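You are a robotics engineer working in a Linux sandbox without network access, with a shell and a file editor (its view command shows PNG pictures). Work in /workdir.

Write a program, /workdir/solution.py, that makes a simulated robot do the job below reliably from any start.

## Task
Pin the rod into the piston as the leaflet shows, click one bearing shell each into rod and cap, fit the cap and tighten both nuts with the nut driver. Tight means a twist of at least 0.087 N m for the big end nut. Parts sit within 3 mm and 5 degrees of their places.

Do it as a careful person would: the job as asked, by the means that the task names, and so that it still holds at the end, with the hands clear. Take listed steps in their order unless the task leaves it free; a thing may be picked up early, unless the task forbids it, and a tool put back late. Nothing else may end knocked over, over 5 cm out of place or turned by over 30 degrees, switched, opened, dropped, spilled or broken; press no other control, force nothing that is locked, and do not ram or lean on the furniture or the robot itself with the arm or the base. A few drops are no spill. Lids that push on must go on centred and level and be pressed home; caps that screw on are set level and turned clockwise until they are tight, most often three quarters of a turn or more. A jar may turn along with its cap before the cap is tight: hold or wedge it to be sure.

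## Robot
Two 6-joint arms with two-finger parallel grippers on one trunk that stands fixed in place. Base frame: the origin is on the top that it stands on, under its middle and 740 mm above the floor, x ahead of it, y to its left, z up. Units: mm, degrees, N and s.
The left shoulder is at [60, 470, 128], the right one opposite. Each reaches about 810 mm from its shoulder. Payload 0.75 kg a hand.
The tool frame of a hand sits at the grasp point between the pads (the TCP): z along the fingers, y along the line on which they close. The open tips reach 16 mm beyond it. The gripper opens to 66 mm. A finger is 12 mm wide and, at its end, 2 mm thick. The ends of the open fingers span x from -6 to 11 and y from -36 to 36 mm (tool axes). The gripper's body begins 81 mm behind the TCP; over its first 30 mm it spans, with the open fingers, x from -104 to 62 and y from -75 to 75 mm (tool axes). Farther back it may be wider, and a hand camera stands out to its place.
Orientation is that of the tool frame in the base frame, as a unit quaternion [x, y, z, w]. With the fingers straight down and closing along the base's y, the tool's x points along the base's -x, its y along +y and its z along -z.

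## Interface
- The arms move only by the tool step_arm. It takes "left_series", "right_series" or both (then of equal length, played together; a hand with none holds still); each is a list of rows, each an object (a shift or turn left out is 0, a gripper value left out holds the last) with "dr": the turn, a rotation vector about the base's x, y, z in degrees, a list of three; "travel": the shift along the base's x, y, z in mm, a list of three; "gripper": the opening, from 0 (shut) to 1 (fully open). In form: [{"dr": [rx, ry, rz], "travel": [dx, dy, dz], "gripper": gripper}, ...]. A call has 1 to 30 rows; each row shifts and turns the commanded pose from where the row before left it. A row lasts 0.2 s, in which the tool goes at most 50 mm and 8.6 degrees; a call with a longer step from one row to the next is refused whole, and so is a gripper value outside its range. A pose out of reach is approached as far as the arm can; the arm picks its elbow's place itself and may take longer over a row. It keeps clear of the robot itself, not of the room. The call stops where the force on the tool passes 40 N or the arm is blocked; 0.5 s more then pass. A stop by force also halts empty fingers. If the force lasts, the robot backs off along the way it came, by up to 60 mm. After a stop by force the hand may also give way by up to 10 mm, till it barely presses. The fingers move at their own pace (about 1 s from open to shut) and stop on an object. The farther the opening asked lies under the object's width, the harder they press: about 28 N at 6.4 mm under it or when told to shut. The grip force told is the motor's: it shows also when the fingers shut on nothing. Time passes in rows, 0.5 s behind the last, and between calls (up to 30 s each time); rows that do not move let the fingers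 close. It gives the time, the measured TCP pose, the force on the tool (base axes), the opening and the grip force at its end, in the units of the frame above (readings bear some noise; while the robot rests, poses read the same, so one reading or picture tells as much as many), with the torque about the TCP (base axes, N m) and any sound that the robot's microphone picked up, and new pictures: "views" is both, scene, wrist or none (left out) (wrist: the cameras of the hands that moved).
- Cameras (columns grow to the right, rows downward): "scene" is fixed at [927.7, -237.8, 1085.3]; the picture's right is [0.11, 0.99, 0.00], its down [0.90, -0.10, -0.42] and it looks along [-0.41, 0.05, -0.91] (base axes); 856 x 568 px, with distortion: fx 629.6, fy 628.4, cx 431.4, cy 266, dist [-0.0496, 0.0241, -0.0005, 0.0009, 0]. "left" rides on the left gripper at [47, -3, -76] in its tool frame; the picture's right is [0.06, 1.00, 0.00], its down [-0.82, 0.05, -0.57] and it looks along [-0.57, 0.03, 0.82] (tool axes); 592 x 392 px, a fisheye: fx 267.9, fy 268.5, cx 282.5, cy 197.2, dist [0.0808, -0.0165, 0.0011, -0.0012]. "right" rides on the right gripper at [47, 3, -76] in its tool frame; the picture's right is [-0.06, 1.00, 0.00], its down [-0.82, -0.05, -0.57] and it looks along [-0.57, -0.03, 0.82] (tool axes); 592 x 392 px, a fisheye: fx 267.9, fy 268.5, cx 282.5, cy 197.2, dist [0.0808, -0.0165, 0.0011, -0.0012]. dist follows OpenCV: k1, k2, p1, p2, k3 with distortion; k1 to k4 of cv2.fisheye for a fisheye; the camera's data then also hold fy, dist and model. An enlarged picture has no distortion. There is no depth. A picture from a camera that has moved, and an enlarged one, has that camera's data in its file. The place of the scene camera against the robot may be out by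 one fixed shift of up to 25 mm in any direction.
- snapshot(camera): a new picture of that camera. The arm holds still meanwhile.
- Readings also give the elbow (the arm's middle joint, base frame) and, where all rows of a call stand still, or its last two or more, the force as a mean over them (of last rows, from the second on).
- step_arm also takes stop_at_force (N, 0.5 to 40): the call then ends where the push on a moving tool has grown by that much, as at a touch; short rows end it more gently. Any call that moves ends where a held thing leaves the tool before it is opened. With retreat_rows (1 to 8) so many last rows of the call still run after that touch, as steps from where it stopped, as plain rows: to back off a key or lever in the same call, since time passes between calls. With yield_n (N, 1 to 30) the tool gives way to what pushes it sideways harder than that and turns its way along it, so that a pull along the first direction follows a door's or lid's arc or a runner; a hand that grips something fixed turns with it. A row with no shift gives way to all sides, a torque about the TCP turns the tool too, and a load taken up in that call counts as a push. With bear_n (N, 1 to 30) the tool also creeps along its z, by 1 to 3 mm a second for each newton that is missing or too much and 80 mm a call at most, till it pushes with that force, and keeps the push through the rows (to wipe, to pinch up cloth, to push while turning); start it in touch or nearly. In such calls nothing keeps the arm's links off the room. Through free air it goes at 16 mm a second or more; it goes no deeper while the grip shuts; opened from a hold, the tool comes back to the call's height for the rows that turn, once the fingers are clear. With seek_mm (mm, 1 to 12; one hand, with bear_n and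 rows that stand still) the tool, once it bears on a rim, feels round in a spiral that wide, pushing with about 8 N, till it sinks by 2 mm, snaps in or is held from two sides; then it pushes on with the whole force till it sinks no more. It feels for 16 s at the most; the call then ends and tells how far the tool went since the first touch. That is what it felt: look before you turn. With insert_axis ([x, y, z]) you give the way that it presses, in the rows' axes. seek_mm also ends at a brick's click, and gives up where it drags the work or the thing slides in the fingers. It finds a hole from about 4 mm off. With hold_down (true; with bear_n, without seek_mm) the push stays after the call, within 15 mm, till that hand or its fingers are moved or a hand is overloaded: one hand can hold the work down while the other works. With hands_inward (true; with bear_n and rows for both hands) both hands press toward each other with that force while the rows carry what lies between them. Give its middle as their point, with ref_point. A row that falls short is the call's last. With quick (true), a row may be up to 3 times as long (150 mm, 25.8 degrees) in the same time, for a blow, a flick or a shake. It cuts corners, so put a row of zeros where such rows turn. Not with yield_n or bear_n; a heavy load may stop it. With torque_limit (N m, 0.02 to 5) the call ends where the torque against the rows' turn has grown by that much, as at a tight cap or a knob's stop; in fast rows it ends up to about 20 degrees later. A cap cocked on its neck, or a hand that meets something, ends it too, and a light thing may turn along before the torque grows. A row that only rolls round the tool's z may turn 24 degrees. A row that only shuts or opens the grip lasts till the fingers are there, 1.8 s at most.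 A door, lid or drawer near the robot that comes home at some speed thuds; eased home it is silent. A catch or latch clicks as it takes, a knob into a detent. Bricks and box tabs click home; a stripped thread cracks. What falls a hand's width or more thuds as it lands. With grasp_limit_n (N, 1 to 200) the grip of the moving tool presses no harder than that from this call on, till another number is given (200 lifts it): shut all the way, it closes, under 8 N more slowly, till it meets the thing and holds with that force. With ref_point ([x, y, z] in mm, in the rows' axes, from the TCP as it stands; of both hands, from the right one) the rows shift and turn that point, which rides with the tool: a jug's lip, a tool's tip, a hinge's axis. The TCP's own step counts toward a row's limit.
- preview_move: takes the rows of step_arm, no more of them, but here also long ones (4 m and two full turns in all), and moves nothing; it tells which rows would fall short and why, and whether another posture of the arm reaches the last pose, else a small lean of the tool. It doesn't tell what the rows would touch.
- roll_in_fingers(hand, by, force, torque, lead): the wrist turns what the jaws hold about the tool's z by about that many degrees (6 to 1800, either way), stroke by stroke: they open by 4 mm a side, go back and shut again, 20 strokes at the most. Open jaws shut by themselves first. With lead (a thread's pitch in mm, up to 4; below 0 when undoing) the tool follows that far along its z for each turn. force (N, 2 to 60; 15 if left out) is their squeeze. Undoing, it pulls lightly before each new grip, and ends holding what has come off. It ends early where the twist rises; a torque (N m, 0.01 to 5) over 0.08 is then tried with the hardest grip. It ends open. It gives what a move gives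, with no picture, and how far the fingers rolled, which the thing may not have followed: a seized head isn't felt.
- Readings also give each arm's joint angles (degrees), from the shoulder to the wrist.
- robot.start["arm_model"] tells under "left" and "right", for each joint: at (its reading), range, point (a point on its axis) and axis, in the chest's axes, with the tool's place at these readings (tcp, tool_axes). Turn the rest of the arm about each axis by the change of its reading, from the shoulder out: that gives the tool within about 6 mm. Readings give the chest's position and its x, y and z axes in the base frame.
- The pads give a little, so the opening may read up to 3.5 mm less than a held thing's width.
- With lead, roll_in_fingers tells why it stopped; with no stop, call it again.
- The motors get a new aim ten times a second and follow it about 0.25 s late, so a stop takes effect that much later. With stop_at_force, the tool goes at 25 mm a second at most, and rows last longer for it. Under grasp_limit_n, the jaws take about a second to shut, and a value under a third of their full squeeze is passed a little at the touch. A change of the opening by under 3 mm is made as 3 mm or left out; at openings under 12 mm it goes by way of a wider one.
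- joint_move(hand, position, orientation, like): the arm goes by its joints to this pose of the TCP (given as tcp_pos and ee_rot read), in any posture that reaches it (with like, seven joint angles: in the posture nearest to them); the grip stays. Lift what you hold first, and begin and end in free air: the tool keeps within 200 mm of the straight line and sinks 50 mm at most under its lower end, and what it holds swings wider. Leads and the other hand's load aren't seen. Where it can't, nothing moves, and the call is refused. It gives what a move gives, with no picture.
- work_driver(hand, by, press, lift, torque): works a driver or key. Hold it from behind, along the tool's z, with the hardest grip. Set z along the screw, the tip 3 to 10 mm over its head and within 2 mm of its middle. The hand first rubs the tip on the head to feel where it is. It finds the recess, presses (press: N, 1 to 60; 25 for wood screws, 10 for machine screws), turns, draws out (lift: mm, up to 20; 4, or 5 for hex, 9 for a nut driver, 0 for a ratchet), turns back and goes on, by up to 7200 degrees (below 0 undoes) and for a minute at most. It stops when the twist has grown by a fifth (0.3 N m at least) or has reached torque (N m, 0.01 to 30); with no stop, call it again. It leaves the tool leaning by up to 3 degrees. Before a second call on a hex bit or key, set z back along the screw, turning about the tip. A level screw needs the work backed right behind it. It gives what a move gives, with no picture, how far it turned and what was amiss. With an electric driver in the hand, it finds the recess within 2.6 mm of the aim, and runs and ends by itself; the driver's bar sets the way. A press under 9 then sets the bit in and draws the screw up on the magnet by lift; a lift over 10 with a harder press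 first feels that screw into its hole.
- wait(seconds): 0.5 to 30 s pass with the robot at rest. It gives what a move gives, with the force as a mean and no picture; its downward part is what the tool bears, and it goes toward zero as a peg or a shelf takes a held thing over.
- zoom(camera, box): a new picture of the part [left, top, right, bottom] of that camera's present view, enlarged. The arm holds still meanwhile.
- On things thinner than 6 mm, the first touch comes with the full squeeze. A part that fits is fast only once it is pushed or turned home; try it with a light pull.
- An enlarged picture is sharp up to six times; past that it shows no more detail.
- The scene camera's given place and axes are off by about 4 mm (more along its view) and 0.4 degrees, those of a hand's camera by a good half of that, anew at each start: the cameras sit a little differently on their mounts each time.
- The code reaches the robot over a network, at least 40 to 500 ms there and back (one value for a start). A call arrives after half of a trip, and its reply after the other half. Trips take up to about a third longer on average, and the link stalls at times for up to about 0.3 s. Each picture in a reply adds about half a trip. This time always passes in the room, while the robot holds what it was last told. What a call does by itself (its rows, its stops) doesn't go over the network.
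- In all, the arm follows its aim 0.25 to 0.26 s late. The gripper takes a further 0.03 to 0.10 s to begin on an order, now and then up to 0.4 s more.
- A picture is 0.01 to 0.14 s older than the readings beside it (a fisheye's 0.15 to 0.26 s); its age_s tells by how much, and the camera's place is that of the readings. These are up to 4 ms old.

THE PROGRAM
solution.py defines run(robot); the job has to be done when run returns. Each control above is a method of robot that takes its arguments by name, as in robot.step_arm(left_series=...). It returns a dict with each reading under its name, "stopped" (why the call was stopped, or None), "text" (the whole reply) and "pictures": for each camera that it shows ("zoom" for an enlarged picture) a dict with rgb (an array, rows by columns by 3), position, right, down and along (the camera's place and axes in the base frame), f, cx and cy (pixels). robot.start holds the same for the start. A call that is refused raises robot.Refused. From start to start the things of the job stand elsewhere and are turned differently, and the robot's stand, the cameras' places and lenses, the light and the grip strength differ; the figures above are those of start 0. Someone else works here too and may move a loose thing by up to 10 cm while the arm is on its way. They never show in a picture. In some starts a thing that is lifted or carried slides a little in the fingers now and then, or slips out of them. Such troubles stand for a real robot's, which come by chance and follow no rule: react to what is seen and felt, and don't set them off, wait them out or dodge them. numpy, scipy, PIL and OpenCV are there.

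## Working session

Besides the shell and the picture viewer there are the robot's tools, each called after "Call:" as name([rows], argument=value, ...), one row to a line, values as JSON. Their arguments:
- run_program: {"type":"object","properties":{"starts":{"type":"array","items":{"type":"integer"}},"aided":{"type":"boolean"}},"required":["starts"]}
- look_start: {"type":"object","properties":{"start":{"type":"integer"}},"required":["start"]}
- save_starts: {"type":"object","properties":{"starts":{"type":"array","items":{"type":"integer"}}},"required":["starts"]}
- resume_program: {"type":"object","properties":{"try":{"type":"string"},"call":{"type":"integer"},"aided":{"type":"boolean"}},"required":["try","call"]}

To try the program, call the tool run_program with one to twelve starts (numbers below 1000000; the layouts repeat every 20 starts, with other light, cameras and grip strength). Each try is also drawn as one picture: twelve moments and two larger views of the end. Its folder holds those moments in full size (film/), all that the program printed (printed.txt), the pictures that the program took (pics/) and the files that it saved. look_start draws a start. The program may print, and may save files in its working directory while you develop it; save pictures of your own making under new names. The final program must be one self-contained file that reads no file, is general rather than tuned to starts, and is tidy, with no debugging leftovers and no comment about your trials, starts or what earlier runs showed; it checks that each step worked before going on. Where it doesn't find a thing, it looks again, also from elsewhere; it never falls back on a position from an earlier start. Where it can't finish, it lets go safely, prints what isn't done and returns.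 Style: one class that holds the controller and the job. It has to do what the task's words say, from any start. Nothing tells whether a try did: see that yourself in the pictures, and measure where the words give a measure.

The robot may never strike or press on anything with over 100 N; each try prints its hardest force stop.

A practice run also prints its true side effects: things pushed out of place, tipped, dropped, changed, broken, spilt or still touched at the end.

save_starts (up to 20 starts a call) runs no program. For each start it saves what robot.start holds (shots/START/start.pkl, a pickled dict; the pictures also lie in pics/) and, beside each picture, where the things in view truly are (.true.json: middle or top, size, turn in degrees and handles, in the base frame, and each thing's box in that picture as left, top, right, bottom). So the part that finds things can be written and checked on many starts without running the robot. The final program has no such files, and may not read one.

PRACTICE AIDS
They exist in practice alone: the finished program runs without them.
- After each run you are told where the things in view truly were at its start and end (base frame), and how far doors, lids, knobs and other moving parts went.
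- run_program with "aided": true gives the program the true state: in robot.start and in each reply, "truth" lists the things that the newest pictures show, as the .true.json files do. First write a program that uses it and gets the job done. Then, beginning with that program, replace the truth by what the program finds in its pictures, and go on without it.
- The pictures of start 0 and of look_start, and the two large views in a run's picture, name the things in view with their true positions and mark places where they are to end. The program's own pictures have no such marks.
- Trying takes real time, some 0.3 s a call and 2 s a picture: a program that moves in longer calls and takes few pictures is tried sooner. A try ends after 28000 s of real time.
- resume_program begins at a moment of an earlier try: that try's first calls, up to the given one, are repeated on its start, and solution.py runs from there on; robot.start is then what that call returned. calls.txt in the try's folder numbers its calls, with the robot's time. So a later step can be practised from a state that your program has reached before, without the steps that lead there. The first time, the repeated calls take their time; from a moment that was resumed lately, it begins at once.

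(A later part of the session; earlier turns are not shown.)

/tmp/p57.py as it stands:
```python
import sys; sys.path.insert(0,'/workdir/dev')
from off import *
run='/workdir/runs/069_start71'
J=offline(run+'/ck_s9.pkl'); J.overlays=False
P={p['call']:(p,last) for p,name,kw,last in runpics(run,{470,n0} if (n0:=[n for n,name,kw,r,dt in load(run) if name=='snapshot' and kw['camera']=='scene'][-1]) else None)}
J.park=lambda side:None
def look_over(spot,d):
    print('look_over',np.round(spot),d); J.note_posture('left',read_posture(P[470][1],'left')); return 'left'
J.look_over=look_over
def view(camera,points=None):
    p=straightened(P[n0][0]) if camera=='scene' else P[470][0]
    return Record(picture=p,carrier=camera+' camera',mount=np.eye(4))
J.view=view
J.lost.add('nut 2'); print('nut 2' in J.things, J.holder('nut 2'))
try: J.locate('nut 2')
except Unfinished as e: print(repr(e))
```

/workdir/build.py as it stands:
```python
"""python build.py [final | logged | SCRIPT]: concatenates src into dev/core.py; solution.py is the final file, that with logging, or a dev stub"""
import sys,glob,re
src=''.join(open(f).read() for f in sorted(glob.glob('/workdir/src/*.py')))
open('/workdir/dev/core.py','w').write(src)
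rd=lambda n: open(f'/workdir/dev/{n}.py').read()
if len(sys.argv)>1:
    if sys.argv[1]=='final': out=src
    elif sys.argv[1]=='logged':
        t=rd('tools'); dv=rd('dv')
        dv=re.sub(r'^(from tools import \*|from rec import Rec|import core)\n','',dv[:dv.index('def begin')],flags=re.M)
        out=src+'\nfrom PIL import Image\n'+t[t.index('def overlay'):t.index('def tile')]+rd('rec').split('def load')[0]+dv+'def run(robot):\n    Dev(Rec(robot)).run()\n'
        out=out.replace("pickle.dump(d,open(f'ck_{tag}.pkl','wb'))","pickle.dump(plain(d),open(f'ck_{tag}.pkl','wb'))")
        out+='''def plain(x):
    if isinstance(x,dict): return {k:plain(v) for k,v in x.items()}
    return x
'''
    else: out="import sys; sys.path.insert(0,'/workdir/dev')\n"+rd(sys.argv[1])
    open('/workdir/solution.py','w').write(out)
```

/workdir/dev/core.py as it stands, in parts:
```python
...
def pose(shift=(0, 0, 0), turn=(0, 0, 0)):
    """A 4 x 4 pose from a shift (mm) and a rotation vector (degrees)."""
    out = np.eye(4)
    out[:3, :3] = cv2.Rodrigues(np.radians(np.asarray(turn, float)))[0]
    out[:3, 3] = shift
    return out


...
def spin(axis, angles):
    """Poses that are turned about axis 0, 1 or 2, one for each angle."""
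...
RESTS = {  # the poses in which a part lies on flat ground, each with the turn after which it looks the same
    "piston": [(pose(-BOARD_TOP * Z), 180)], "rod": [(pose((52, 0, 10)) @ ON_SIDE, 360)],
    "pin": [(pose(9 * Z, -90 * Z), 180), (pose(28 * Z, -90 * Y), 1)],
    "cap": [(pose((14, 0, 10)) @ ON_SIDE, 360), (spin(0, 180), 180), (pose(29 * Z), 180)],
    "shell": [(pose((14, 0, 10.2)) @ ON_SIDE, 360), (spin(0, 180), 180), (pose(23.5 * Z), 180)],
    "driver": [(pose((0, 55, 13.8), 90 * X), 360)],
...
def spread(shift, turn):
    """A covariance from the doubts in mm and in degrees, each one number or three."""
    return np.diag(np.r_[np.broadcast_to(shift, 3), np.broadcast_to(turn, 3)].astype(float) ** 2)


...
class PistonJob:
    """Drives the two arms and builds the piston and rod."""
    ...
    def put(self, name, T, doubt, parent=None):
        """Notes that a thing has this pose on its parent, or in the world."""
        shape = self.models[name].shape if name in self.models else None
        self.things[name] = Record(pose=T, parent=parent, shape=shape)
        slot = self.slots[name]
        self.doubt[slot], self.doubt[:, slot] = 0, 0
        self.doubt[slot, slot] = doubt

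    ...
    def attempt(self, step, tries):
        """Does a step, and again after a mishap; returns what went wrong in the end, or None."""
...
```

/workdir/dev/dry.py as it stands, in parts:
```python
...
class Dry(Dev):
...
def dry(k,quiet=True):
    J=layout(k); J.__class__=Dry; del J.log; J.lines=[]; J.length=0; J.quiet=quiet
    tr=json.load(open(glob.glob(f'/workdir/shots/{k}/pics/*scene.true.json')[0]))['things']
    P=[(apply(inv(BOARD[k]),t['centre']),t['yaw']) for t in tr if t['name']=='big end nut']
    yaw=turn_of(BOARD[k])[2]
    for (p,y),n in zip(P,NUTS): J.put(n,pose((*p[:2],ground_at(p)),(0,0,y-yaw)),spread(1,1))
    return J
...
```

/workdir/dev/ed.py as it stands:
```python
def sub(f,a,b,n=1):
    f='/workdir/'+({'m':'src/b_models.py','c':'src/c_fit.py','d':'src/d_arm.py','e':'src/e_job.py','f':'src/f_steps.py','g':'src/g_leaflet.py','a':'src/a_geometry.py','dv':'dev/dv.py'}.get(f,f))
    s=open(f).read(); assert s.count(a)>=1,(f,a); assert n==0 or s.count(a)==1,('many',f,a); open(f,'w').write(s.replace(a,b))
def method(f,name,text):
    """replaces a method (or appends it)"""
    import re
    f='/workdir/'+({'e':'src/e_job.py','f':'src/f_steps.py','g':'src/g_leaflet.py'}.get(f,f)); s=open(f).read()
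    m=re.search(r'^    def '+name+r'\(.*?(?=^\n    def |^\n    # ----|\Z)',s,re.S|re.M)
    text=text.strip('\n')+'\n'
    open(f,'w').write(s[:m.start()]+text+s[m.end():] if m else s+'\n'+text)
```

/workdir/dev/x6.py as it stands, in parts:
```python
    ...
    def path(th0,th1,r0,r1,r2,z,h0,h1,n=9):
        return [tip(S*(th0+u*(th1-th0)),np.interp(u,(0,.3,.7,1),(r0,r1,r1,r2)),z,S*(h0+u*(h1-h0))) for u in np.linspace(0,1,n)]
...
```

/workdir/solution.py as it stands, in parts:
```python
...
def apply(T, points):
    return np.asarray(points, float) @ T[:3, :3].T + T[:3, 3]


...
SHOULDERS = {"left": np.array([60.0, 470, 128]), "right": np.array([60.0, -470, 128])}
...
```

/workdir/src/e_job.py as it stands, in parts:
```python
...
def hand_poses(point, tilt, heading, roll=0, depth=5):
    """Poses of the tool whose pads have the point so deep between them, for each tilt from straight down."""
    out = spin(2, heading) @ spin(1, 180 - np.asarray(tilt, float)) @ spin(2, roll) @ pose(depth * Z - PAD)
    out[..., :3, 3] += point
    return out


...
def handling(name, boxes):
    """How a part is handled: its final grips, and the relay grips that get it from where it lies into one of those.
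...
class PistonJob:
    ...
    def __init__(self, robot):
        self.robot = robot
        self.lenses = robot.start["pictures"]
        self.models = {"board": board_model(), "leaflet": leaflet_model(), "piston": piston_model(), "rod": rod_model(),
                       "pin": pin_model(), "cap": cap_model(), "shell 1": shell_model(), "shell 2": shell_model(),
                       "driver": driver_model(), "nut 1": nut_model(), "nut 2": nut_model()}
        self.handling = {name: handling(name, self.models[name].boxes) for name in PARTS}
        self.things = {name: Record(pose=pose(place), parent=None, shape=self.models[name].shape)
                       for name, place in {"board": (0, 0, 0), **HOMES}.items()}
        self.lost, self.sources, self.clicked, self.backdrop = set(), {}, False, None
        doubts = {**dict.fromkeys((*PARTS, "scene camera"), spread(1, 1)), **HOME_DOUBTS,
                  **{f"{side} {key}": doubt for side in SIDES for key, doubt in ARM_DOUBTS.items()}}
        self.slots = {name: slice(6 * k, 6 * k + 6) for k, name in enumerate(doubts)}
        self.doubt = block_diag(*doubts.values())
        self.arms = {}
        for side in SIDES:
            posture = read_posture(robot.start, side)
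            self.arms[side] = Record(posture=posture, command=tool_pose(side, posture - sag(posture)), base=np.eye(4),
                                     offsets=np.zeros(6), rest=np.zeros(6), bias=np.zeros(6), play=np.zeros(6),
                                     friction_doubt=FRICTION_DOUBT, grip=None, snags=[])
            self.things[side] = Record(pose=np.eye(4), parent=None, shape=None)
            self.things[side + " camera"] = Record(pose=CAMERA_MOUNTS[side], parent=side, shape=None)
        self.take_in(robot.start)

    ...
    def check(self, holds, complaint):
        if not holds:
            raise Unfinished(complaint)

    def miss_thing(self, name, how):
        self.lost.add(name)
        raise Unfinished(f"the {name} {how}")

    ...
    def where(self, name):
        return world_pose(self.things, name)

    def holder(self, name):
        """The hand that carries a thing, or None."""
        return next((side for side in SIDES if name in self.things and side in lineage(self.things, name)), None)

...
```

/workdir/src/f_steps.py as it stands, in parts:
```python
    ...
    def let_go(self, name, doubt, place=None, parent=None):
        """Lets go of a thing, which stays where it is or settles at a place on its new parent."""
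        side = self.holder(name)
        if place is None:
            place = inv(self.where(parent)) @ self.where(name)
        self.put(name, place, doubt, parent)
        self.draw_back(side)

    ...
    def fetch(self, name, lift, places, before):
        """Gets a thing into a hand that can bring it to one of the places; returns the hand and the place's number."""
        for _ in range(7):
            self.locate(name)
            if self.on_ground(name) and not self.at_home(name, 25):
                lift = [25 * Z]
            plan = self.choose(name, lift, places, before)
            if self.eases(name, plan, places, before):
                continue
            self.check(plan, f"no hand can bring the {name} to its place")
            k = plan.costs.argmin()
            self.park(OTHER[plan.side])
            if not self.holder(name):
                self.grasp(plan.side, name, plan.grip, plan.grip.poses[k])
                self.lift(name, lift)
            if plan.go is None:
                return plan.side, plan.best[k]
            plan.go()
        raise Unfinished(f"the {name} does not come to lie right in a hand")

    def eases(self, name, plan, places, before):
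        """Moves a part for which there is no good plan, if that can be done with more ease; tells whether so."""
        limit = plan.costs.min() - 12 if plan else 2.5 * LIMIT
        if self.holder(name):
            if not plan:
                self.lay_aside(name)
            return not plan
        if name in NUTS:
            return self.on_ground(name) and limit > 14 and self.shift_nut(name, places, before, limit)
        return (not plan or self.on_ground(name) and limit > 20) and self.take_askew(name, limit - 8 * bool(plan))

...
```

```bash
cd /workdir; sed -i "s/^P={p\['call'\].*/n0=[n for n,name,kw,r,dt in load(run) if name=='snapshot' and kw['camera']=='scene'][-1]\nP={p['call']:(p,last) for p,name,kw,last in runpics(run,{470,n0})}/" /tmp/p57.py; (timeout 100 python -u /tmp/p57.py | head -14) & cat > /tmp/p58.py <<'E'
import sys; sys.path.insert(0,'/workdir/dev')
from dry import *
J=dry(11); J.put('nut 2',pose((144,222,0),(0,0,10)),spread(1,1))
J.things['piston'].pose=spin(2,180); J.things['rod'].pose=pose(166*Z); J.put('pin',pose(46*Z),spread(1,1),'piston'); J.put('shell 2',np.eye(4),spread(1,1),'rod'); J.put('shell 1',np.eye(4),spread(1,1),'cap'); J.put('cap',spin(0,180),spread(1,1),'rod')
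J.done=8; J.run()
print([l for l in J.lines if l.startswith(('choose','WARN','TROUBLE','sift','shift'))])
E
timeout 150 python /tmp/p58.py; wait
```

```text
False None
look_over [-40. -85.  20.] 190
inspect nut 2 [144. 222.   0.]
look_over [144. 222.   5.] 80
rediscover nut 2 False  0.2s
rediscover nut 2 False  0.3s
inspect nut 2 [ 20. 195.  15.]
look_over [ 20. 195.  20.] 80
rediscover nut 2 False  0.2s
rediscover nut 2 False  0.4s
look_over [120. -85.  20.] 190
look_over [-200.  -85.   20.] 190
look_over [-40.  85.  20.] 190
look_over [120.  85.  20.] 190
The rod is pinned into the piston, both shells and the cap are in, and both nuts are tight.
['choose nut 2 NONE 0.0 0.1s', 'shift nut 2 [144. 222.   0.]', 'sift nut 2 left 17 0.8 [351.  23.  15.   0.] tilt 27 head -43 x [-0.91  0.15 -0.39] at [144. 226.  21.] [-26.  57.  42.  -9.  56. -10.] 0.5s', 'sift nut 2 right 17 6738.1 [142.  24.  -4. 180.] tilt 24 head 152 x [-0.72  0.56  0.4 ] at [150. 218.  17.] [ 41.  74.  11.  23. 103.  82.] 0.0s', 'shifted True [-14.66 115.31  15.  ]', 'choose nut 2 ld 4.7 10 tilt 44 head -83 x [-0.09  0.71 -0.69] at [-16. 123.  34.] 0.1s', 'choose nut 1 ls 14.4 10 tilt 25 head 24 x [0.83 0.37 0.42] at [ 18. 194.  33.] 0.1s', 'choose nut 1 rd 4.2 10 tilt 44 head 86 x [-0.05 -0.72 -0.69] at [-110.   51.   34.] 0.1s', 'choose driver ld 4.5 30.5 tilt 60 head -60 x [-0.25  0.43 -0.87] at [ 18. 284.  73.] 0.1s', 'choose driver rd 3.8 30.5 tilt 55 head 46 x [-0.4  -0.41 -0.82] at [ -3.  28. 256.] 0.2s', 'choose driver rh 9.0 30.5 tilt 114 head -5 x [-0.41  0.04  0.91] at [ -6. -30. 239.] 1.9s', 'choose driver ld 2.4 30.5 tilt 30 head -50 x [-0.83  0.32 -0.45] at [-45. 148. 209.] 0.1s']
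Traceback (most recent call last):
  File "/tmp/p57.py", line 16, in <module>
    try: J.locate('nut 2')
         ~~~~~~~~^^^^^^^^^
  File "/workdir/dev/dv.py", line 94, in locate
    l=name in s.lost; super().locate(name)
                      ~~~~~~~~~~~~~~^^^^^^
  File "/workdir/dev/core.py", line 2219, in locate
    or any(self.inspect(name, place) or name not in NUTS and k < 5 and self.inspect_leaning(name, place)
       ~~~^^^^^^^^^^^^^^^^^^^^^^^^^^^^^^^^^^^^^^^^^^^^^^^^^^^^^^^^^^^^^^^^^^^^^^^^^^^^^^^^^^^^^^^^^^^^^^
           for k, place in enumerate(apart(self.likely_places(name), 8))))
           ^^^^^^^^^^^^^^^^^^^^^^^^^^^^^^^^^^^^^^^^^^^^^^^^^^^^^^^^^^^^^^
  File "/workdir/dev/core.py", line 2220, in <genexpr>
    for k, place in enumerate(apart(self.likely_places(name), 8))))
                    ~~~~~~~~~^^^^^^^^^^^^^^^^^^^^^^^^^^^^^^^^^^^^
  File "/workdir/dev/core.py", line 81, in apart
    for place in places:
                 ^^^^^^
  File "/workdir/dev/core.py", line 2289, in likely_places
    side = self.look_over(np.array([x, y, BOARD_TOP + 5]), 190)
  File "/tmp/p57.py", line 9, in look_over
    print('look_over',np.round(spot),d); J.note_posture('left',read_posture(P[470][1],'left')); return 'left'
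    ~~~~~^^^^^^^^^^^^^^^^^^^^^^^^^^^^^^
BrokenPipeError: [Errno 32] Broken pipe
```

```bash
cd /workdir; cat > /tmp/p59.py <<'E'
import sys; sys.path.insert(0,'/workdir/dev')
from dry import *
for k,place,yaw in ((19,(115,-42),0),(19,(106,27),0),(19,(106,27),30)):
    J=dry(k); J.put('pin',pose((*place,15),(0,0,yaw))@RESTS['pin'][0][0],spread(1,1))
    J.things['piston'].pose=spin(2,180); J.things['rod'].pose=pose(166*Z)
    J.done=3; J.stop_at=4; t=time.time(); J.run()
    print(place,yaw,'%.0fs'%(time.time()-t),[l[:130] for l in J.lines if l.startswith(('choose','WARN','TROUBLE'))], sorted(float(l.split()[4]) for l in J.lines if l.startswith('sift'))[:2],flush=True)
E
(timeout 200 python /tmp/p59.py > /tmp/p59.out 2>&1) & cd dev; timeout 200 python dry.py 1-12 7,16,3; wait; cat /tmp/p59.out | cut -c1-900
```

```text
7 done 32s len 31.1 piston rs 19.1 | piston rd 9.1 | rod rh 25.2 | rod lh 18.2 | rod rd 13.2 | pin rh 11.0 | pin ld 3.0 | shell 2 rd 6.0 | shell 1 rh 7.5 | shell 1 ld 0.5 | cap lh 7.5 | cap rd 1.2 | nut 2 ls 14.2 | nut 2 ld 4.0 | nut 1 NONE 0.0 | nut 1 rd 5.1 | driver ld 3.7 | driver ld 3.6 | driver ld 4.4
16 done 63s len 37.3 piston rs 22.5 | piston rs 18.3 | piston rd 13.5 | rod rh 8.1 | rod ld 1.6 | pin rh 20.5 | pin lh 8.3 | pin rd 2.5 | shell 2 rh 8.4 | shell 2 ld 4.6 | shell 1 rh 15.8 | shell 1 lh 8.3 | shell 1 rd 2.1 | cap rh 9.1 | cap ld 2.0 | nut 2 NONE 0.0 | nut 2 ld 4.3 | nut 1 NONE 0.0 | nut 1 ld 4.5 | driver ld 3.9 | driver rd 3.4 | driver ld 4.6
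3 done 30s len 28.8 piston rs 19.1 | piston rd 9.1 | rod rh 19.3 | rod lh 12.3 | rod rd 7.3 | pin rh 11.6 | pin ld 4.0 | shell 2 rd 6.0 | shell 1 rh 7.5 | shell 1 ld 0.5 | cap lh 7.5 | cap rd 1.2 | nut 2 ls 14.2 | nut 2 ld 4.0 | nut 1 ls 15.0 | nut 1 ld 5.0 | driver ld 3.7 | driver ld 4.2 | driver ld 4.7
Trouble: no hand can bring the pin to its place.
Traceback (most recent call last):
  File "/tmp/p59.py", line 6, in <module>
    J.done=3; J.stop_at=4; t=time.time(); J.run()
                                          ~~~~~^^
  File "/workdir/dev/core.py", line 2811, in run
    if self.attempt(step, 8):
       ~~~~~~~~~~~~^^^^^^^^^
  File "/workdir/dev/dv.py", line 73, in attempt
    r=super().attempt(logged,tries)
  File "/workdir/dev/core.py", line 2798, in attempt
    self.recover()
    ~~~~~~~~~~~~^^
  File "/workdir/dev/core.py", line 2773, in recover
    self.command(side, self.holding(side, arm.posture).clip(*(JOINT_ENDS + [0.1, -0.1]).T))
    ~~~~~~~~~~~~^^^^^^^^^^^^^^^^^^^^^^^^^^^^^^^^^^^^^^^^^^^^^^^^^^^^^^^^^^^^^^^^^^^^^^^^^^^
  File "/workdir/dev/core.py", line 1622, in command
    reply = self.take_in(self.robot.joint_move(hand=side, position=place, orientation=turn, like=like))
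                         ^^^^^^^^^^^^^^^^^^^^^
AttributeError: 'Fake' object has no attribute 'joint_move'
```

```bash
cd /workdir; grep -E "sift|located|choose pin" runs/068_start59/log.txt | cut -c1-210 | head -24; cat > /tmp/p59.py <<'E'
import sys; sys.path.insert(0,'/workdir/dev')
from dry import *
Dry.command=lambda *a:None
for k,place,yaw in eval(sys.argv[1]):
    J=dry(k); J.put('pin',pose((*place,15),(0,0,yaw))@RESTS['pin'][0][0],spread(1,1))
    J.things['piston'].pose=spin(2,180); J.things['rod'].pose=pose(166*Z)
    t=time.time(); r=PistonJob.attempt(J,J.insert_pin,1)
    print(place,yaw,r,'%.0fs'%(time.time()-t),[l[:60] for l in J.lines if l.startswith(('choose','WARN','TROUBLE'))], *sorted((l for l in J.lines if l.startswith('sift')),key=lambda l:float(l.split()[4]))[:2],flush=True,sep='\n   ')
E
(timeout 200 python /tmp/p59.py "[(19,(115,-42),0)]" > /tmp/p59.out 2>&1) & timeout 200 python /tmp/p59.py "[(19,(106,27),0),(19,(106,27),30)]"; wait; cat /tmp/p59.out | cut -c1-400
```

```text
[209 t259] choose pin rh 10.5 18 tilt 28 head 43 x [-0.94  0.12 -0.32] at [  63. -154.   44.] 2.8s
[250 t315] located pin [114.73 -42.06  24.01   0.02  -0.02  90.16]
[250 t315] choose pin NONE 0.0 2.5s
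[250 t315] sift pin left 37 1309.3 [ 41. -33.   6. 266.] tilt 72 head -53 x [-0.14  0.28 -0.95] at [109. -35.  30.] [-32.  70.  35. -84.  21.  90.] 1.7s
[250 t315] sift pin left 37 1093.6 [ 20. -27. -16. 412.] tilt 72 head -55 x [-0.18  0.26 -0.95] at [108. -33.  31.] [-31.  70.  35. -82.  24.  85.] 1.8s
[250 t315] sift pin left 37 2196.9 [  4. -62.  -5.  81.] tilt 73 head -41 x [ 0.53  0.78 -0.34] at [105. -60.  28.] [-38.  72.  32. -32.   6.  99.] 1.1s
[250 t315] sift pin left 66 1077.5 [-50. -17.   5.  46.] tilt 73 head -55 x [-0.2   0.23 -0.95] at [108. -33.  31.] [-31.  70.  35. -86.  24.  88.] 2.1s
[250 t315] sift pin right 37 549.4 [-33. -79.  -8.  61.] tilt 58 head 54 x [-0.03 -0.59 -0.81] at [110. -50.  32.] [ 31.  69.  28.  41.  34. -65.] 1.3s
[250 t315] sift pin right 37 478.1 [ -7. -79.  16. 205.] tilt 64 head 59 x [ 0.08 -0.53 -0.84] at [108. -53.  33.] [ 29.  68.  33.  60.  33. -87.] 1.3s
[250 t315] sift pin right 37 86.8 [-26. -14. -10.  92.] tilt 55 head 54 x [ 0.11 -0.7  -0.71] at [109. -69.  32.] [ 29.  66.  32.  38.  36. -74.] 2.5s
[250 t315] sift pin right 66 571.4 [ 36. -42. -20.  18.] tilt 64 head 58 x [-0.38 -0.28 -0.89] at [110. -51.  33.] [ 29.  69.  33.  60.  32. -56.] 1.9s
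[256 t340] choose pin NONE 0.0 2.4s
[256 t340] sift pin left 37 1309.9 [ 41. -33.   6. 266.] tilt 72 head -53 x [-0.14  0.28 -0.95] at [109. -35.  30.] [-32.  70.  35. -84.  21.  90.] 1.6s
[256 t340] sift pin left 37 1094.1 [ 20. -27. -16. 412.] tilt 72 head -55 x [-0.18  0.26 -0.95] at [108. -33.  31.] [-31.  70.  35. -82.  24.  85.] 1.8s
[256 t340] sift pin left 37 2083.0 [ 2. 59.  5. 80.] tilt 72 head -38 x [-0.51 -0.8   0.31] at [109. -55.  26.] [ -38.   72.   32.    3.    6. -116.] 1.1s
[256 t340] sift pin left 66 1070.7 [-51. -17.   4.  46.] tilt 72 head -55 x [-0.19  0.24 -0.95] at [108. -33.  31.] [-31.  70.  35. -85.  24.  87.] 1.9s
[256 t340] sift pin right 37 547.6 [-24. -80.  -3.  61.] tilt 61 head 58 x [ 0.07 -0.57 -0.82] at [110. -51.  32.] [ 29.  70.  29.  51.  35. -78.] 1.2s
[256 t340] sift pin right 37 466.0 [ -5. -78.  19. 205.] tilt 64 head 59 x [ 0.1  -0.54 -0.83] at [108. -53.  33.] [ 29.  68.  34.  60.  33. -89.] 1.3s
[256 t340] sift pin right 37 88.2 [-25. -14. -10.  92.] tilt 54 head 54 x [ 0.11 -0.71 -0.7 ] at [109. -69.  33.] [ 29.  67.  30.  36.  38. -72.] 2.5s
[256 t340] sift pin right 66 566.6 [ 37. -42. -18.  18.] tilt 64 head 58 x [-0.37 -0.28 -0.88] at [110. -51.  33.] [ 29.  69.  33.  58.  32. -55.] 1.9s
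[261 t358] choose pin NONE 0.0 2.7s
[261 t358] sift pin left 37 1309.7 [ 41. -33.   6. 266.] tilt 72 head -53 x [-0.14  0.28 -0.95] at [109. -35.  30.] [-32.  70.  35. -84.  21.  90.] 1.8s
[261 t358] sift pin left 37 1094.0 [ 20. -27. -16. 412.] tilt 72 head -55 x [-0.18  0.26 -0.95] at [108. -33.  31.] [-31.  70.  35. -82.  24.  85.] 2.2s
[261 t358] sift pin left 37 2082.9 [ 2. 59.  5. 80.] tilt 72 head -38 x [-0.51 -0.8   0.31] at [109. -55.  26.] [ -38.   72.   32.    3.    6. -116.] 1.2s
(106, 27)
   0
   None
   20s
   ['choose pin NONE 0.0 2.5s', 'choose pin lh 18.7 18 tilt 52 head -65 x [-0.2   0.59 -0.78]', 'choose pin rd 12.6 18 tilt 52 head 104 x [-0.91 -0.38 -0.19]']
   sift pin left 37 6.6 [ 19. -11.  -4.   4.] tilt 52 head -65 x [-0.2   0.59 -0.78] at [103.  55.  33.] [-25.  62.  40. -46.  45.  68.] 2.8s
   sift pin left 37 14.8 [ 20. -70.   6. 491.] tilt 55 head -70 x [-0.06  0.59 -0.81] at [103.  38.  34.] [-25.  67.  31. -50.  50.  76.] 1.8s
(106, 27)
   30
   None
   20s
   ['choose pin NONE 0.0 2.3s', 'choose pin lh 18.7 18 tilt 52 head -70 x [-0.24  0.57 -0.78]', 'choose pin rd 12.6 18 tilt 52 head 104 x [-0.91 -0.38 -0.19]']
   sift pin left 37 4.2 [-7. -2.  3.  6.] tilt 52 head -70 x [-0.24  0.57 -0.78] at [93. 52. 33.] [-24.  62.  39. -48.  49.  67.] 3.0s
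   sift pin left 37 14.5 [ -6. -81.   9. 495.] tilt 55 head -70 x [-0.09  0.57 -0.82] at [101.  38.  34.] [-25.  66.  32. -51.  49.  75.] 2.5s
Trouble: no hand can bring the pin to its place.
(115, -42)
   0
   no hand can bring the pin to its place
   17s
   ['choose pin NONE 0.0 2.5s']
   sift pin right 37 289.7 [-33. -75.  -2. 311.] tilt 60 head 59 x [-0.27 -0.43 -0.86] at [110. -53.  33.] [ 30.  68.  31.  48.  34. -57.] 1.3s
   sift pin right 66 445.2 [54. -7. -4. 44.] tilt 62 head 59 x [-0.28 -0.39 -0.88] at [110. -51.  33.] [ 30.  68.  33.  53.  32. -61.] 2.0s
```

```bash
cd /workdir; grep -n "default_rng\|dice" src/*.py | cut -c1-170
```

```text
src/c_fit.py:88:    stiffness, doubt, dice = np.linalg.inv(prior), prior, np.random.default_rng(seed)
src/c_fit.py:94:        for name, twist in zip(free, dice.multivariate_normal(np.zeros(len(prior)), prior).reshape(-1, 2, 3)):
src/c_fit.py:105:        starts = dice.multivariate_normal(np.zeros(len(pull)), doubt, tries if reach > 5 else 1, check_valid="ignore")
src/d_arm.py:188:    dice = np.random.default_rng(0)
src/d_arm.py:212:        aim = start + (goal - start) * dice.random() + dice.normal(size=6) * (40 + count) / np.sqrt(LEVERS * 3)
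src/d_arm.py:219:        i, j = np.sort(dice.choice(len(path) - 1, 2, replace=False))
src/d_arm.py:221:                for k, share in zip((i, j), dice.uniform(-0.3, 1.3, 2).clip(0, 1)))
src/e_job.py:819:        dice, out = np.random.default_rng(1), spot - apply(self.arms[side].base, SHOULDERS[side])
src/e_job.py:820:        heading = np.degrees(np.arctan2(out[1], out[0])) + swing + dice.normal(0, 12, 200)
src/e_job.py:821:        poses = hand_poses(spot, dice.uniform(15, 60, 200), heading, roll) @ pose((distance / 3, 0, -distance))
src/f_steps.py:82:        giver, dice, lean = self.holder(name), np.random.default_rng(0), self.handling[name].lean
src/f_steps.py:85:        first, tilt, second = dice.uniform(0, (360, lean, 360), (20000, 3)).T
src/f_steps.py:87:        places[:, :3, 3] = dice.uniform((300, -200, 140), (580, 200, 480), (len(places), 3))
src/f_steps.py:121:        side, dice = self.holder(name), np.random.default_rng(0)
src/f_steps.py:123:        spots = spin(2, dice.uniform(0, 360, 40000)) @ rest
src/f_steps.py:124:        spots[:, :3, 3] += dice.uniform((-130, -300, BOARD_TOP), (70, 300, BOARD_TOP), (len(spots), 3))
src/f_steps.py:307:        dice = np.random.default_rng(0)
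src/f_steps.py:314:            angles = np.repeat(angles[np.argsort(cost)[:20]], 40, 0) + dice.normal(0, jitter, (800, 4)) * [1, 1, 1, 0]
src/f_steps.py:319:        dice, here, middle, gap = np.random.default_rng(0), self.where(name), self.corners(name).mean(0), 17
src/f_steps.py:321:        angles = np.c_[dice.uniform((0, 0, -28), (360, 62, 28), (40000, 3)), dice.choice((0, 180), 40000)]
src/f_steps.py:336:        dice, here, gap = np.random.default_rng(0), self.where(name), min(grip.gap + 12, 66)
src/f_steps.py:348:        angles = np.c_[dice.normal(0, (20, 50, 6), (40000, 3)), dice.integers(len(grip.poses), size=40000)]
```

```bash
cd /workdir/dev; python - <<'E'
from ed import *
sub('e','''        self.robot = robot
''','''        self.robot, self.dice = robot, np.random.default_rng(0)
''')
sub('e','''        dice, out = np.random.default_rng(1), spot - apply(self.arms[side].base, SHOULDERS[side])
        heading = np.degrees(np.arctan2(out[1], out[0])) + swing + dice.normal(0, 12, 200)
        poses = hand_poses(spot, dice.uniform(''','''        out = spot - apply(self.arms[side].base, SHOULDERS[side])
        heading = np.degrees(np.arctan2(out[1], out[0])) + swing + self.dice.normal(0, 12, 200)
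        poses = hand_poses(spot, self.dice.uniform(''')
sub('f','''giver, dice, lean = self.holder(name), np.random.default_rng(0), self.handling[name].lean''','''giver, lean = self.holder(name), self.handling[name].lean''')
sub('f','''second = dice.uniform(''','''second = self.dice.uniform(''')
sub('f','''places[:, :3, 3] = dice.uniform(''','''places[:, :3, 3] = self.dice.uniform(''')
sub('f','''side, dice = self.holder(name), np.random.default_rng(0)''','''side = self.holder(name)''')
sub('f','''spin(2, dice.uniform(0, 360, 40000))''','''spin(2, self.dice.uniform(0, 360, 40000))''')
sub('f','''+= dice.uniform(''','''+= self.dice.uniform(''')
sub('f','''        dice = np.random.default_rng(0)
        room''','''        room''')
sub('f','''            angles = np.repeat(angles[np.argsort(cost)[:20]], 40, 0) + dice.normal(0, jitter, (800, 4)) * [1, 1, 1, 0]
''','''            angles = np.repeat(angles[np.argsort(cost)[:20]], 40, 0)
            angles += self.dice.normal(0, jitter, angles.shape) * [1, 1, 1, 0]
''')
sub('f','''dice, here, middle, gap = np.random.default_rng(0), self.where(name)''','''here, middle, gap = self.where(name)''')
sub('f','''np.c_[dice.uniform((0, 0, -28), (360, 62, 28), (40000, 3)), dice.choice(''','''np.c_[self.dice.uniform((0, 0, -28), (360, 62, 28), (40000, 3)), self.dice.choice(''')
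sub('f','''dice, here, gap = np.random.default_rng(0), self.where(name)''','''here, gap = self.where(name)''')
sub('f','''np.c_[dice.normal(0, (20, 50, 6), (40000, 3)), dice.integers(''','''np.c_[self.dice.normal(0, (20, 50, 6), (40000, 3)), self.dice.integers(''')
sub('f','''            self.check(plan, f"no hand can bring the {name} to its place")
''','''            if not plan:
                self.miss_thing(name, "lies where no hand can take it")
''')
E
cd ..; python build.py final; awk 'length>120{print FILENAME": "FNR}' solution.py; python -m pyflakes solution.py 2>&1 | head; grep -n "[^.]dice" src/e_job.py src/f_steps.py; cd dev; (timeout 250 python dry.py 1-12 16,17,18 > /tmp/d1.out 2>&1) & timeout 250 python dry.py 1-12 19,0,1,2; wait; cat /tmp/d1.out
```

```text
python3.13: No module named pyflakes
19 done 23s len 28.8 piston ls 20.9 | piston ld 8.9 | rod rh 12.3 | rod ld 2.2 | pin rh 9.4 | pin ld 1.7 | shell 2 rd 6.0 | shell 1 rh 7.5 | shell 1 ld 0.6 | cap lh 7.5 | cap rd 0.8 | nut 1 ls 14.4 | nut 1 ld 4.0 | nut 2 ls 15.6 | nut 2 ld 5.0 | driver ld 3.7 | driver ld 4.2 | driver ld 4.7
0 done 18s len 30.3 piston ls 20.9 | piston ld 8.9 | rod rh 13.5 | rod ld 3.4 | pin rh 9.4 | pin ld 1.7 | shell 2 rd 6.0 | shell 1 rh 7.5 | shell 1 ld 0.6 | cap lh 7.5 | cap rd 0.8 | nut 2 ld 4.4 | nut 1 ls 15.0 | nut 1 ld 5.1 | driver ld 3.7 | driver ld 4.2 | driver ld 4.7
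1 done 28s len 30.1 piston rs 19.1 | piston rd 9.1 | rod rh 17.1 | rod lh 10.1 | rod rd 5.4 | pin rh 11.2 | pin ld 3.6 | shell 2 rd 6.0 | shell 1 rh 7.5 | shell 1 ld 0.5 | cap lh 7.5 | cap rd 0.9 | nut 2 ld 4.1 | nut 1 ld 5.6 | driver ld 4.0 | driver ld 4.1 | driver ld 4.9
2 done 23s len 28.3 piston rs 19.1 | piston rd 9.1 | rod rh 12.3 | rod ld 2.2 | pin rh 9.4 | pin ld 1.7 | shell 2 rd 6.0 | shell 1 rh 7.5 | shell 1 ld 0.6 | cap lh 7.5 | cap rd 0.8 | nut 1 ls 14.2 | nut 1 ld 4.0 | nut 2 ld 5.4 | driver ld 3.7 | driver ld 4.2 | driver ld 4.7
16 done 69s len 38.0 piston rs 22.5 | piston rs 18.3 | piston rd 17.3 | rod rh 8.1 | rod ld 1.9 | pin rh 20.5 | pin lh 8.3 | pin rd 3.0 | shell 2 rh 8.4 | shell 2 ld 4.3 | shell 1 rh 15.8 | shell 1 lh 8.3 | shell 1 rd 1.9 | cap rh 9.1 | cap ld 1.9 | nut 2 NONE 0.0 | nut 2 ld 4.3 | nut 1 NONE 0.0 | nut 1 ld 5.9 | driver ld 3.9 | driver rd 3.4 | driver ld 4.6
17 done 20s len 29.5 piston rs 19.1 | piston ld 8.6 | rod rh 12.3 | rod ld 2.2 | pin rh 9.4 | pin ld 1.7 | shell 2 rd 6.0 | shell 1 rh 7.5 | shell 1 ld 0.6 | cap lh 7.5 | cap rd 0.8 | nut 2 ld 4.2 | nut 1 ls 15.5 | nut 1 ld 5.0 | driver ld 3.7 | driver ld 4.1 | driver ld 4.9
18 done 26s len 28.6 piston rs 19.1 | piston rd 9.1 | rod rh 11.2 | rod ld 2.2 | pin rh 9.4 | pin ld 1.7 | shell 2 rd 6.0 | shell 1 rh 7.5 | shell 1 ld 0.6 | cap lh 7.5 | cap rd 0.8 | nut 2 ld 4.0 | nut 1 ls 15.1 | nut 1 ld 5.5 | driver ld 3.7 | driver ld 4.1 | driver ld 4.9
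```

Call:
run_program(starts=[77,78,79,80,81,82,83,84])

```text
start 77: the program ran to its end; ended at 1591 s after 1163 calls; force stops 0; side effects: none; picture: runs/070_start77/film.png
truly, at the start (base frame, mm): forged piston rod middle [485.0, -130.0, 100.0], turned 90.0 degrees; wrist pin middle [615.0, -120.0, 35.0], turned 90.0 degrees; big end cap middle [485.0, 190.0, 34.0], turned 90.0 degrees; bearing shell middle [615.0, -240.0, 35.0], turned 90.0 degrees; bearing shell middle [515.0, -240.0, 35.0], turned 90.0 degrees; big end nut middle [424.0, -21.0, 20.0], turned 90.0 degrees; big end nut middle [504.0, 275.0, 20.0], turned 11.0 degrees; piston leaflet middle [227.0, 94.0, 133.0], turned 100.0 degrees; mailer leaflet middle [234.0, -860.0, 173.0], turned 90.0 degrees; piston parts board middle [535.0, 30.0, 81.0], turned 90.0 degrees; slipper piston middle [555.0, 30.0, 41.0], turned 90.0 degrees; stubby nut driver middle [575.0, 310.0, 64.0], turned 90.0 degrees; cylinder head leaflet middle [28.0, -860.0, 173.0], turned 90.0 degrees
truly, at the end (base frame, mm): forged piston rod middle [556.0, 29.0, 113.0], turned 90.0 degrees; big end cap middle [556.0, 27.0, 180.0], turned -90.0 degrees; bearing shell middle [556.0, 27.0, 177.0], turned -90.0 degrees; bearing shell middle [556.0, 28.0, 154.0], turned 90.0 degrees; big end nut middle [556.0, -4.0, 193.0], turned 70.0 degrees; big end nut middle [556.0, 58.0, 194.0], turned 61.0 degrees; piston leaflet middle [227.0, 94.0, 133.0], turned 100.0 degrees; stubby nut driver middle [576.0, 310.0, 64.0], turned 15.0 degrees
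Trouble: the rod slipped out of the fingers.
The rod is pinned into the piston, both shells and the cap are in, and both nuts are tight.

start 78: the program ran to its end; ended at 2029 s after 1208 calls; force stops 0; side effects: none; picture: runs/070_start78/film.png
truly, at the start (base frame, mm): forged piston rod middle [485.0, -130.0, 100.0], turned 90.0 degrees; wrist pin middle [615.0, -120.0, 35.0], turned 90.0 degrees; big end cap middle [485.0, 190.0, 34.0], turned 90.0 degrees; bearing shell middle [615.0, -240.0, 35.0], turned 90.0 degrees; bearing shell middle [515.0, -240.0, 35.0], turned 90.0 degrees; big end nut middle [557.0, 206.0, 20.0], turned -40.0 degrees; big end nut middle [507.0, 275.0, 20.0], turned 130.0 degrees; mailer leaflet middle [233.0, -860.0, 173.0], turned 90.0 degrees
truly, at the end (base frame, mm): forged piston rod middle [555.0, 30.0, 113.0], turned 90.0 degrees; wrist pin middle [555.0, 31.0, 46.0], turned -90.0 degrees; big end cap middle [555.0, 28.0, 180.0], turned -90.0 degrees; bearing shell middle [555.0, 28.0, 177.0], turned -90.0 degrees; bearing shell middle [555.0, 29.0, 154.0], turned 89.0 degrees; big end nut middle [555.0, -3.0, 193.0], turned -32.0 degrees; big end nut middle [555.0, 59.0, 194.0], turned -176.0 degrees; stubby nut driver middle [575.0, 310.0, 64.0], turned 74.0 degrees; piston leaflet middle [212.0, 50.0, 133.0], turned 100.0 degrees
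Trouble: the left hand is held back.
Trouble: the shell 2 does not click into the rod.
Trouble: the cap slipped out of the fingers.
Trouble: the left arm would have to swing round.
The rod is pinned into the piston, both shells and the cap are in, and both nuts are tight.

start 79: the program ran to its end; ended at 1669 s after 1094 calls; force stops 0; side effects: none; picture: runs/070_start79/film.png
truly, at the start (base frame, mm): forged piston rod middle [485.0, -130.0, 100.0], turned 90.0 degrees; wrist pin middle [615.0, -120.0, 35.0], turned 90.0 degrees; big end cap middle [485.0, 190.0, 34.0], turned 90.0 degrees; bearing shell middle [615.0, -240.0, 35.0], turned 90.0 degrees; bearing shell middle [515.0, -240.0, 35.0], turned 90.0 degrees; big end nut middle [570.0, 201.0, 20.0], turned -59.0 degrees; big end nut middle [431.0, -27.0, 20.0], turned -30.0 degrees; mailer leaflet middle [234.0, -860.0, 173.0], turned 90.0 degrees; piston leaflet middle [228.0, 9.0, 133.0], turned 98.0 degrees; cylinder head leaflet middle [28.0, -860.0, 173.0], turned 90.0 degrees; piston parts board middle [535.0, 30.0, 81.0], turned 90.0 degrees; slipper piston middle [555.0, 30.0, 41.0], turned 90.0 degrees; stubby nut driver middle [575.0, 310.0, 64.0], turned 90.0 degrees
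truly, at the end (base frame, mm): forged piston rod middle [559.0, 29.0, 113.0], turned 90.0 degrees; big end cap middle [559.0, 28.0, 180.0], turned 90.0 degrees; bearing shell middle [559.0, 28.0, 177.0], turned 90.0 degrees; bearing shell middle [559.0, 29.0, 154.0], turned 89.0 degrees; big end nut middle [559.0, 60.0, 194.0], turned -86.0 degrees; big end nut middle [558.0, -2.0, 194.0], turned -34.0 degrees; stubby nut driver middle [578.0, 308.0, 64.0], turned 28.0 degrees; piston leaflet middle [228.0, 9.0, 133.0], turned 98.0 degrees
The rod is pinned into the piston, both shells and the cap are in, and both nuts are tight.

start 80: the program ran to its end; ended at 1607 s after 1050 calls; force stops 0; side effects: none; picture: runs/070_start80/film.png
truly, at the start (base frame, mm): forged piston rod middle [485.0, -130.0, 100.0], turned 90.0 degrees; wrist pin middle [615.0, -120.0, 35.0], turned 90.0 degrees; big end cap middle [485.0, 190.0, 34.0], turned 90.0 degrees; bearing shell middle [615.0, -240.0, 35.0], turned 90.0 degrees; bearing shell middle [515.0, -240.0, 35.0], turned 90.0 degrees; big end nut middle [395.0, 108.0, 20.0], turned 117.0 degrees; big end nut middle [457.0, 264.0, 20.0], turned -54.0 degrees; mailer leaflet middle [233.0, -860.0, 173.0], turned 90.0 degrees; piston leaflet middle [243.0, -34.0, 133.0], turned 90.0 degrees; piston parts board middle [535.0, 30.0, 81.0], turned 90.0 degrees; slipper piston middle [555.0, 30.0, 41.0], turned 90.0 degrees; cylinder head leaflet middle [27.0, -860.0, 173.0], turned 90.0 degrees; stubby nut driver middle [575.0, 310.0, 64.0], turned 90.0 degrees
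truly, at the end (base frame, mm): forged piston rod middle [558.0, 27.0, 113.0], turned 89.0 degrees; big end cap middle [558.0, 26.0, 180.0], turned -91.0 degrees; bearing shell middle [363.0, 30.0, 10.0], turned -121.0 degrees; bearing shell middle [558.0, 27.0, 154.0], turned 91.0 degrees; big end nut middle [558.0, -5.0, 193.0], turned 142.0 degrees; big end nut middle [559.0, 57.0, 194.0], turned -6.0 degrees; stubby nut driver middle [578.0, 307.0, 64.0], turned 29.0 degrees; piston leaflet middle [243.0, -34.0, 133.0], turned 90.0 degrees
Trouble: the shell 1 is not where it should be.
The rod is pinned into the piston, both shells and the cap are in, and both nuts are tight.

start 81: the program ran to its end; ended at 1735 s after 1105 calls; force stops 1, the hardest at 40 N; side effects: none; picture: runs/070_start81/film.png
truly, at the start (base frame, mm): forged piston rod middle [485.0, -130.0, 100.0], turned 90.0 degrees; wrist pin middle [615.0, -120.0, 35.0], turned 90.0 degrees; big end cap middle [485.0, 190.0, 34.0], turned 90.0 degrees; bearing shell middle [615.0, -240.0, 35.0], turned 90.0 degrees; bearing shell middle [515.0, -240.0, 35.0], turned 90.0 degrees; big end nut middle [421.0, 72.0, 20.0], turned -57.0 degrees; big end nut middle [457.0, 124.0, 20.0], turned -70.0 degrees; piston leaflet middle [256.0, 148.0, 133.0], turned 87.0 degrees; piston parts board middle [535.0, 30.0, 81.0], turned 90.0 degrees; slipper piston middle [555.0, 30.0, 41.0], turned 90.0 degrees; stubby nut driver middle [575.0, 310.0, 64.0], turned 90.0 degrees
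truly, at the end (base frame, mm): forged piston rod middle [556.0, 29.0, 113.0], turned 90.0 degrees; big end cap middle [556.0, 27.0, 180.0], turned -91.0 degrees; bearing shell middle [556.0, 27.0, 177.0], turned -90.0 degrees; bearing shell middle [556.0, 28.0, 154.0], turned 91.0 degrees; big end nut middle [555.0, -4.0, 193.0], turned -29.0 degrees; big end nut middle [556.0, 58.0, 194.0], turned 2.0 degrees; piston leaflet middle [256.0, 148.0, 133.0], turned 87.0 degrees; stubby nut driver middle [575.0, 309.0, 64.0], turned 31.0 degrees
Trouble: the nut 2 is not where it should be.
Trouble: the left hand met something.
The rod is pinned into the piston, both shells and the cap are in, and both nuts are tight.

start 82: the program ran to its end; ended at 1579 s after 1114 calls; force stops 0; side effects: none; picture: runs/070_start82/film.png
truly, at the start (base frame, mm): forged piston rod middle [485.0, -130.0, 100.0], turned 90.0 degrees; wrist pin middle [615.0, -120.0, 35.0], turned 90.0 degrees; big end cap middle [485.0, 190.0, 34.0], turned 90.0 degrees; bearing shell middle [615.0, -240.0, 35.0], turned 90.0 degrees; bearing shell middle [515.0, -240.0, 35.0], turned 90.0 degrees; big end nut middle [568.0, 195.0, 20.0], turned 159.0 degrees; big end nut middle [492.0, 128.0, 20.0], turned 19.0 degrees; mailer leaflet middle [234.0, -860.0, 173.0], turned 90.0 degrees; piston leaflet middle [207.0, -28.0, 133.0], turned 87.0 degrees; piston parts board middle [535.0, 30.0, 81.0], turned 90.0 degrees; slipper piston middle [555.0, 30.0, 41.0], turned 90.0 degrees; cylinder head leaflet middle [28.0, -860.0, 173.0], turned 90.0 degrees; stubby nut driver middle [575.0, 310.0, 64.0], turned 90.0 degrees
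truly, at the end (base frame, mm): forged piston rod middle [555.0, 30.0, 113.0], turned 90.0 degrees; wrist pin middle [555.0, 31.0, 46.0], turned 90.0 degrees; big end cap middle [555.0, 28.0, 180.0], turned -90.0 degrees; bearing shell middle [555.0, 28.0, 177.0], turned -90.0 degrees; bearing shell middle [555.0, 29.0, 154.0], turned 90.0 degrees; big end nut middle [555.0, 59.0, 194.0], turned 179.0 degrees; big end nut middle [555.0, -3.0, 193.0], turned 21.0 degrees; stubby nut driver middle [575.0, 311.0, 64.0], turned 29.0 degrees; piston leaflet middle [207.0, -28.0, 133.0], turned 87.0 degrees
Trouble: the piston slipped out of the fingers.
The rod is pinned into the piston, both shells and the cap are in, and both nuts are tight.

start 83: the program ran to its end; ended at 1912 s after 1310 calls; force stops 0; side effects: none; picture: runs/070_start83/film.png
truly, at the start (base frame, mm): forged piston rod middle [485.0, -130.0, 100.0], turned 90.0 degrees; wrist pin middle [615.0, -120.0, 35.0], turned 90.0 degrees; big end cap middle [485.0, 190.0, 34.0], turned 90.0 degrees; bearing shell middle [615.0, -240.0, 35.0], turned 90.0 degrees; bearing shell middle [515.0, -240.0, 35.0], turned 90.0 degrees; big end nut middle [391.0, 171.0, 20.0], turned 81.0 degrees; big end nut middle [421.0, 230.0, 20.0], turned -148.0 degrees; mailer leaflet middle [234.0, -860.0, 173.0], turned 90.0 degrees; piston leaflet middle [223.0, -9.0, 133.0], turned 77.0 degrees; stubby nut driver middle [575.0, 310.0, 64.0], turned 90.0 degrees; piston parts board middle [535.0, 30.0, 81.0], turned 90.0 degrees; slipper piston middle [555.0, 30.0, 41.0], turned 90.0 degrees; cylinder head leaflet middle [28.0, -860.0, 173.0], turned 90.0 degrees
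truly, at the end (base frame, mm): forged piston rod middle [558.0, 28.0, 113.0], turned 90.0 degrees; big end cap middle [558.0, 27.0, 180.0], turned -91.0 degrees; bearing shell middle [558.0, 27.0, 177.0], turned -90.0 degrees; bearing shell middle [558.0, 27.0, 154.0], turned 89.0 degrees; big end nut middle [558.0, -5.0, 193.0], turned 82.0 degrees; big end nut middle [558.0, 57.0, 194.0], turned -119.0 degrees; stubby nut driver middle [577.0, 308.0, 64.0], turned 28.0 degrees; piston leaflet middle [222.0, -8.0, 133.0], turned 77.0 degrees
Trouble: the piston slipped out of the fingers.
Trouble: the piston slipped out of the fingers.
Trouble: the pin slipped out of the fingers.
Trouble: the pin is not where it should be.
The rod is pinned into the piston, both shells and the cap are in, and both nuts are tight.

start 84: the program ran to its end; ended at 1938 s after 1123 calls; force stops 0; side effects: none; picture: runs/070_start84/film.png
truly, at the start (base frame, mm): forged piston rod middle [485.0, -130.0, 100.0], turned 90.0 degrees; wrist pin middle [615.0, -120.0, 35.0], turned 90.0 degrees; big end cap middle [485.0, 190.0, 34.0], turned 90.0 degrees; bearing shell middle [615.0, -240.0, 35.0], turned 90.0 degrees; bearing shell middle [515.0, -240.0, 35.0], turned 90.0 degrees; big end nut middle [423.0, 219.0, 20.0], turned -118.0 degrees; big end nut middle [568.0, 191.0, 20.0], turned -89.0 degrees; piston leaflet middle [206.0, 124.0, 133.0], turned 101.0 degrees; mailer leaflet middle [234.0, -860.0, 173.0], turned 90.0 degrees; piston parts board middle [535.0, 30.0, 81.0], turned 90.0 degrees; slipper piston middle [555.0, 30.0, 41.0], turned 90.0 degrees; stubby nut driver middle [575.0, 310.0, 64.0], turned 90.0 degrees; cylinder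 head leaflet middle [28.0, -860.0, 173.0], turned 90.0 degrees
truly, at the end (base frame, mm): forged piston rod middle [555.0, 30.0, 113.0], turned 90.0 degrees; big end cap middle [555.0, 29.0, 180.0], turned -90.0 degrees; bearing shell middle [555.0, 29.0, 177.0], turned -90.0 degrees; bearing shell middle [555.0, 29.0, 154.0], turned 91.0 degrees; big end nut middle [556.0, 59.0, 194.0], turned -60.0 degrees; big end nut middle [555.0, -3.0, 193.0], turned -151.0 degrees; piston leaflet middle [206.0, 124.0, 133.0], turned 101.0 degrees; stubby nut driver middle [574.0, 310.0, 64.0], turned 13.0 degrees
The rod is pinned into the piston, both shells and the cap are in, and both nuts are tight.
```

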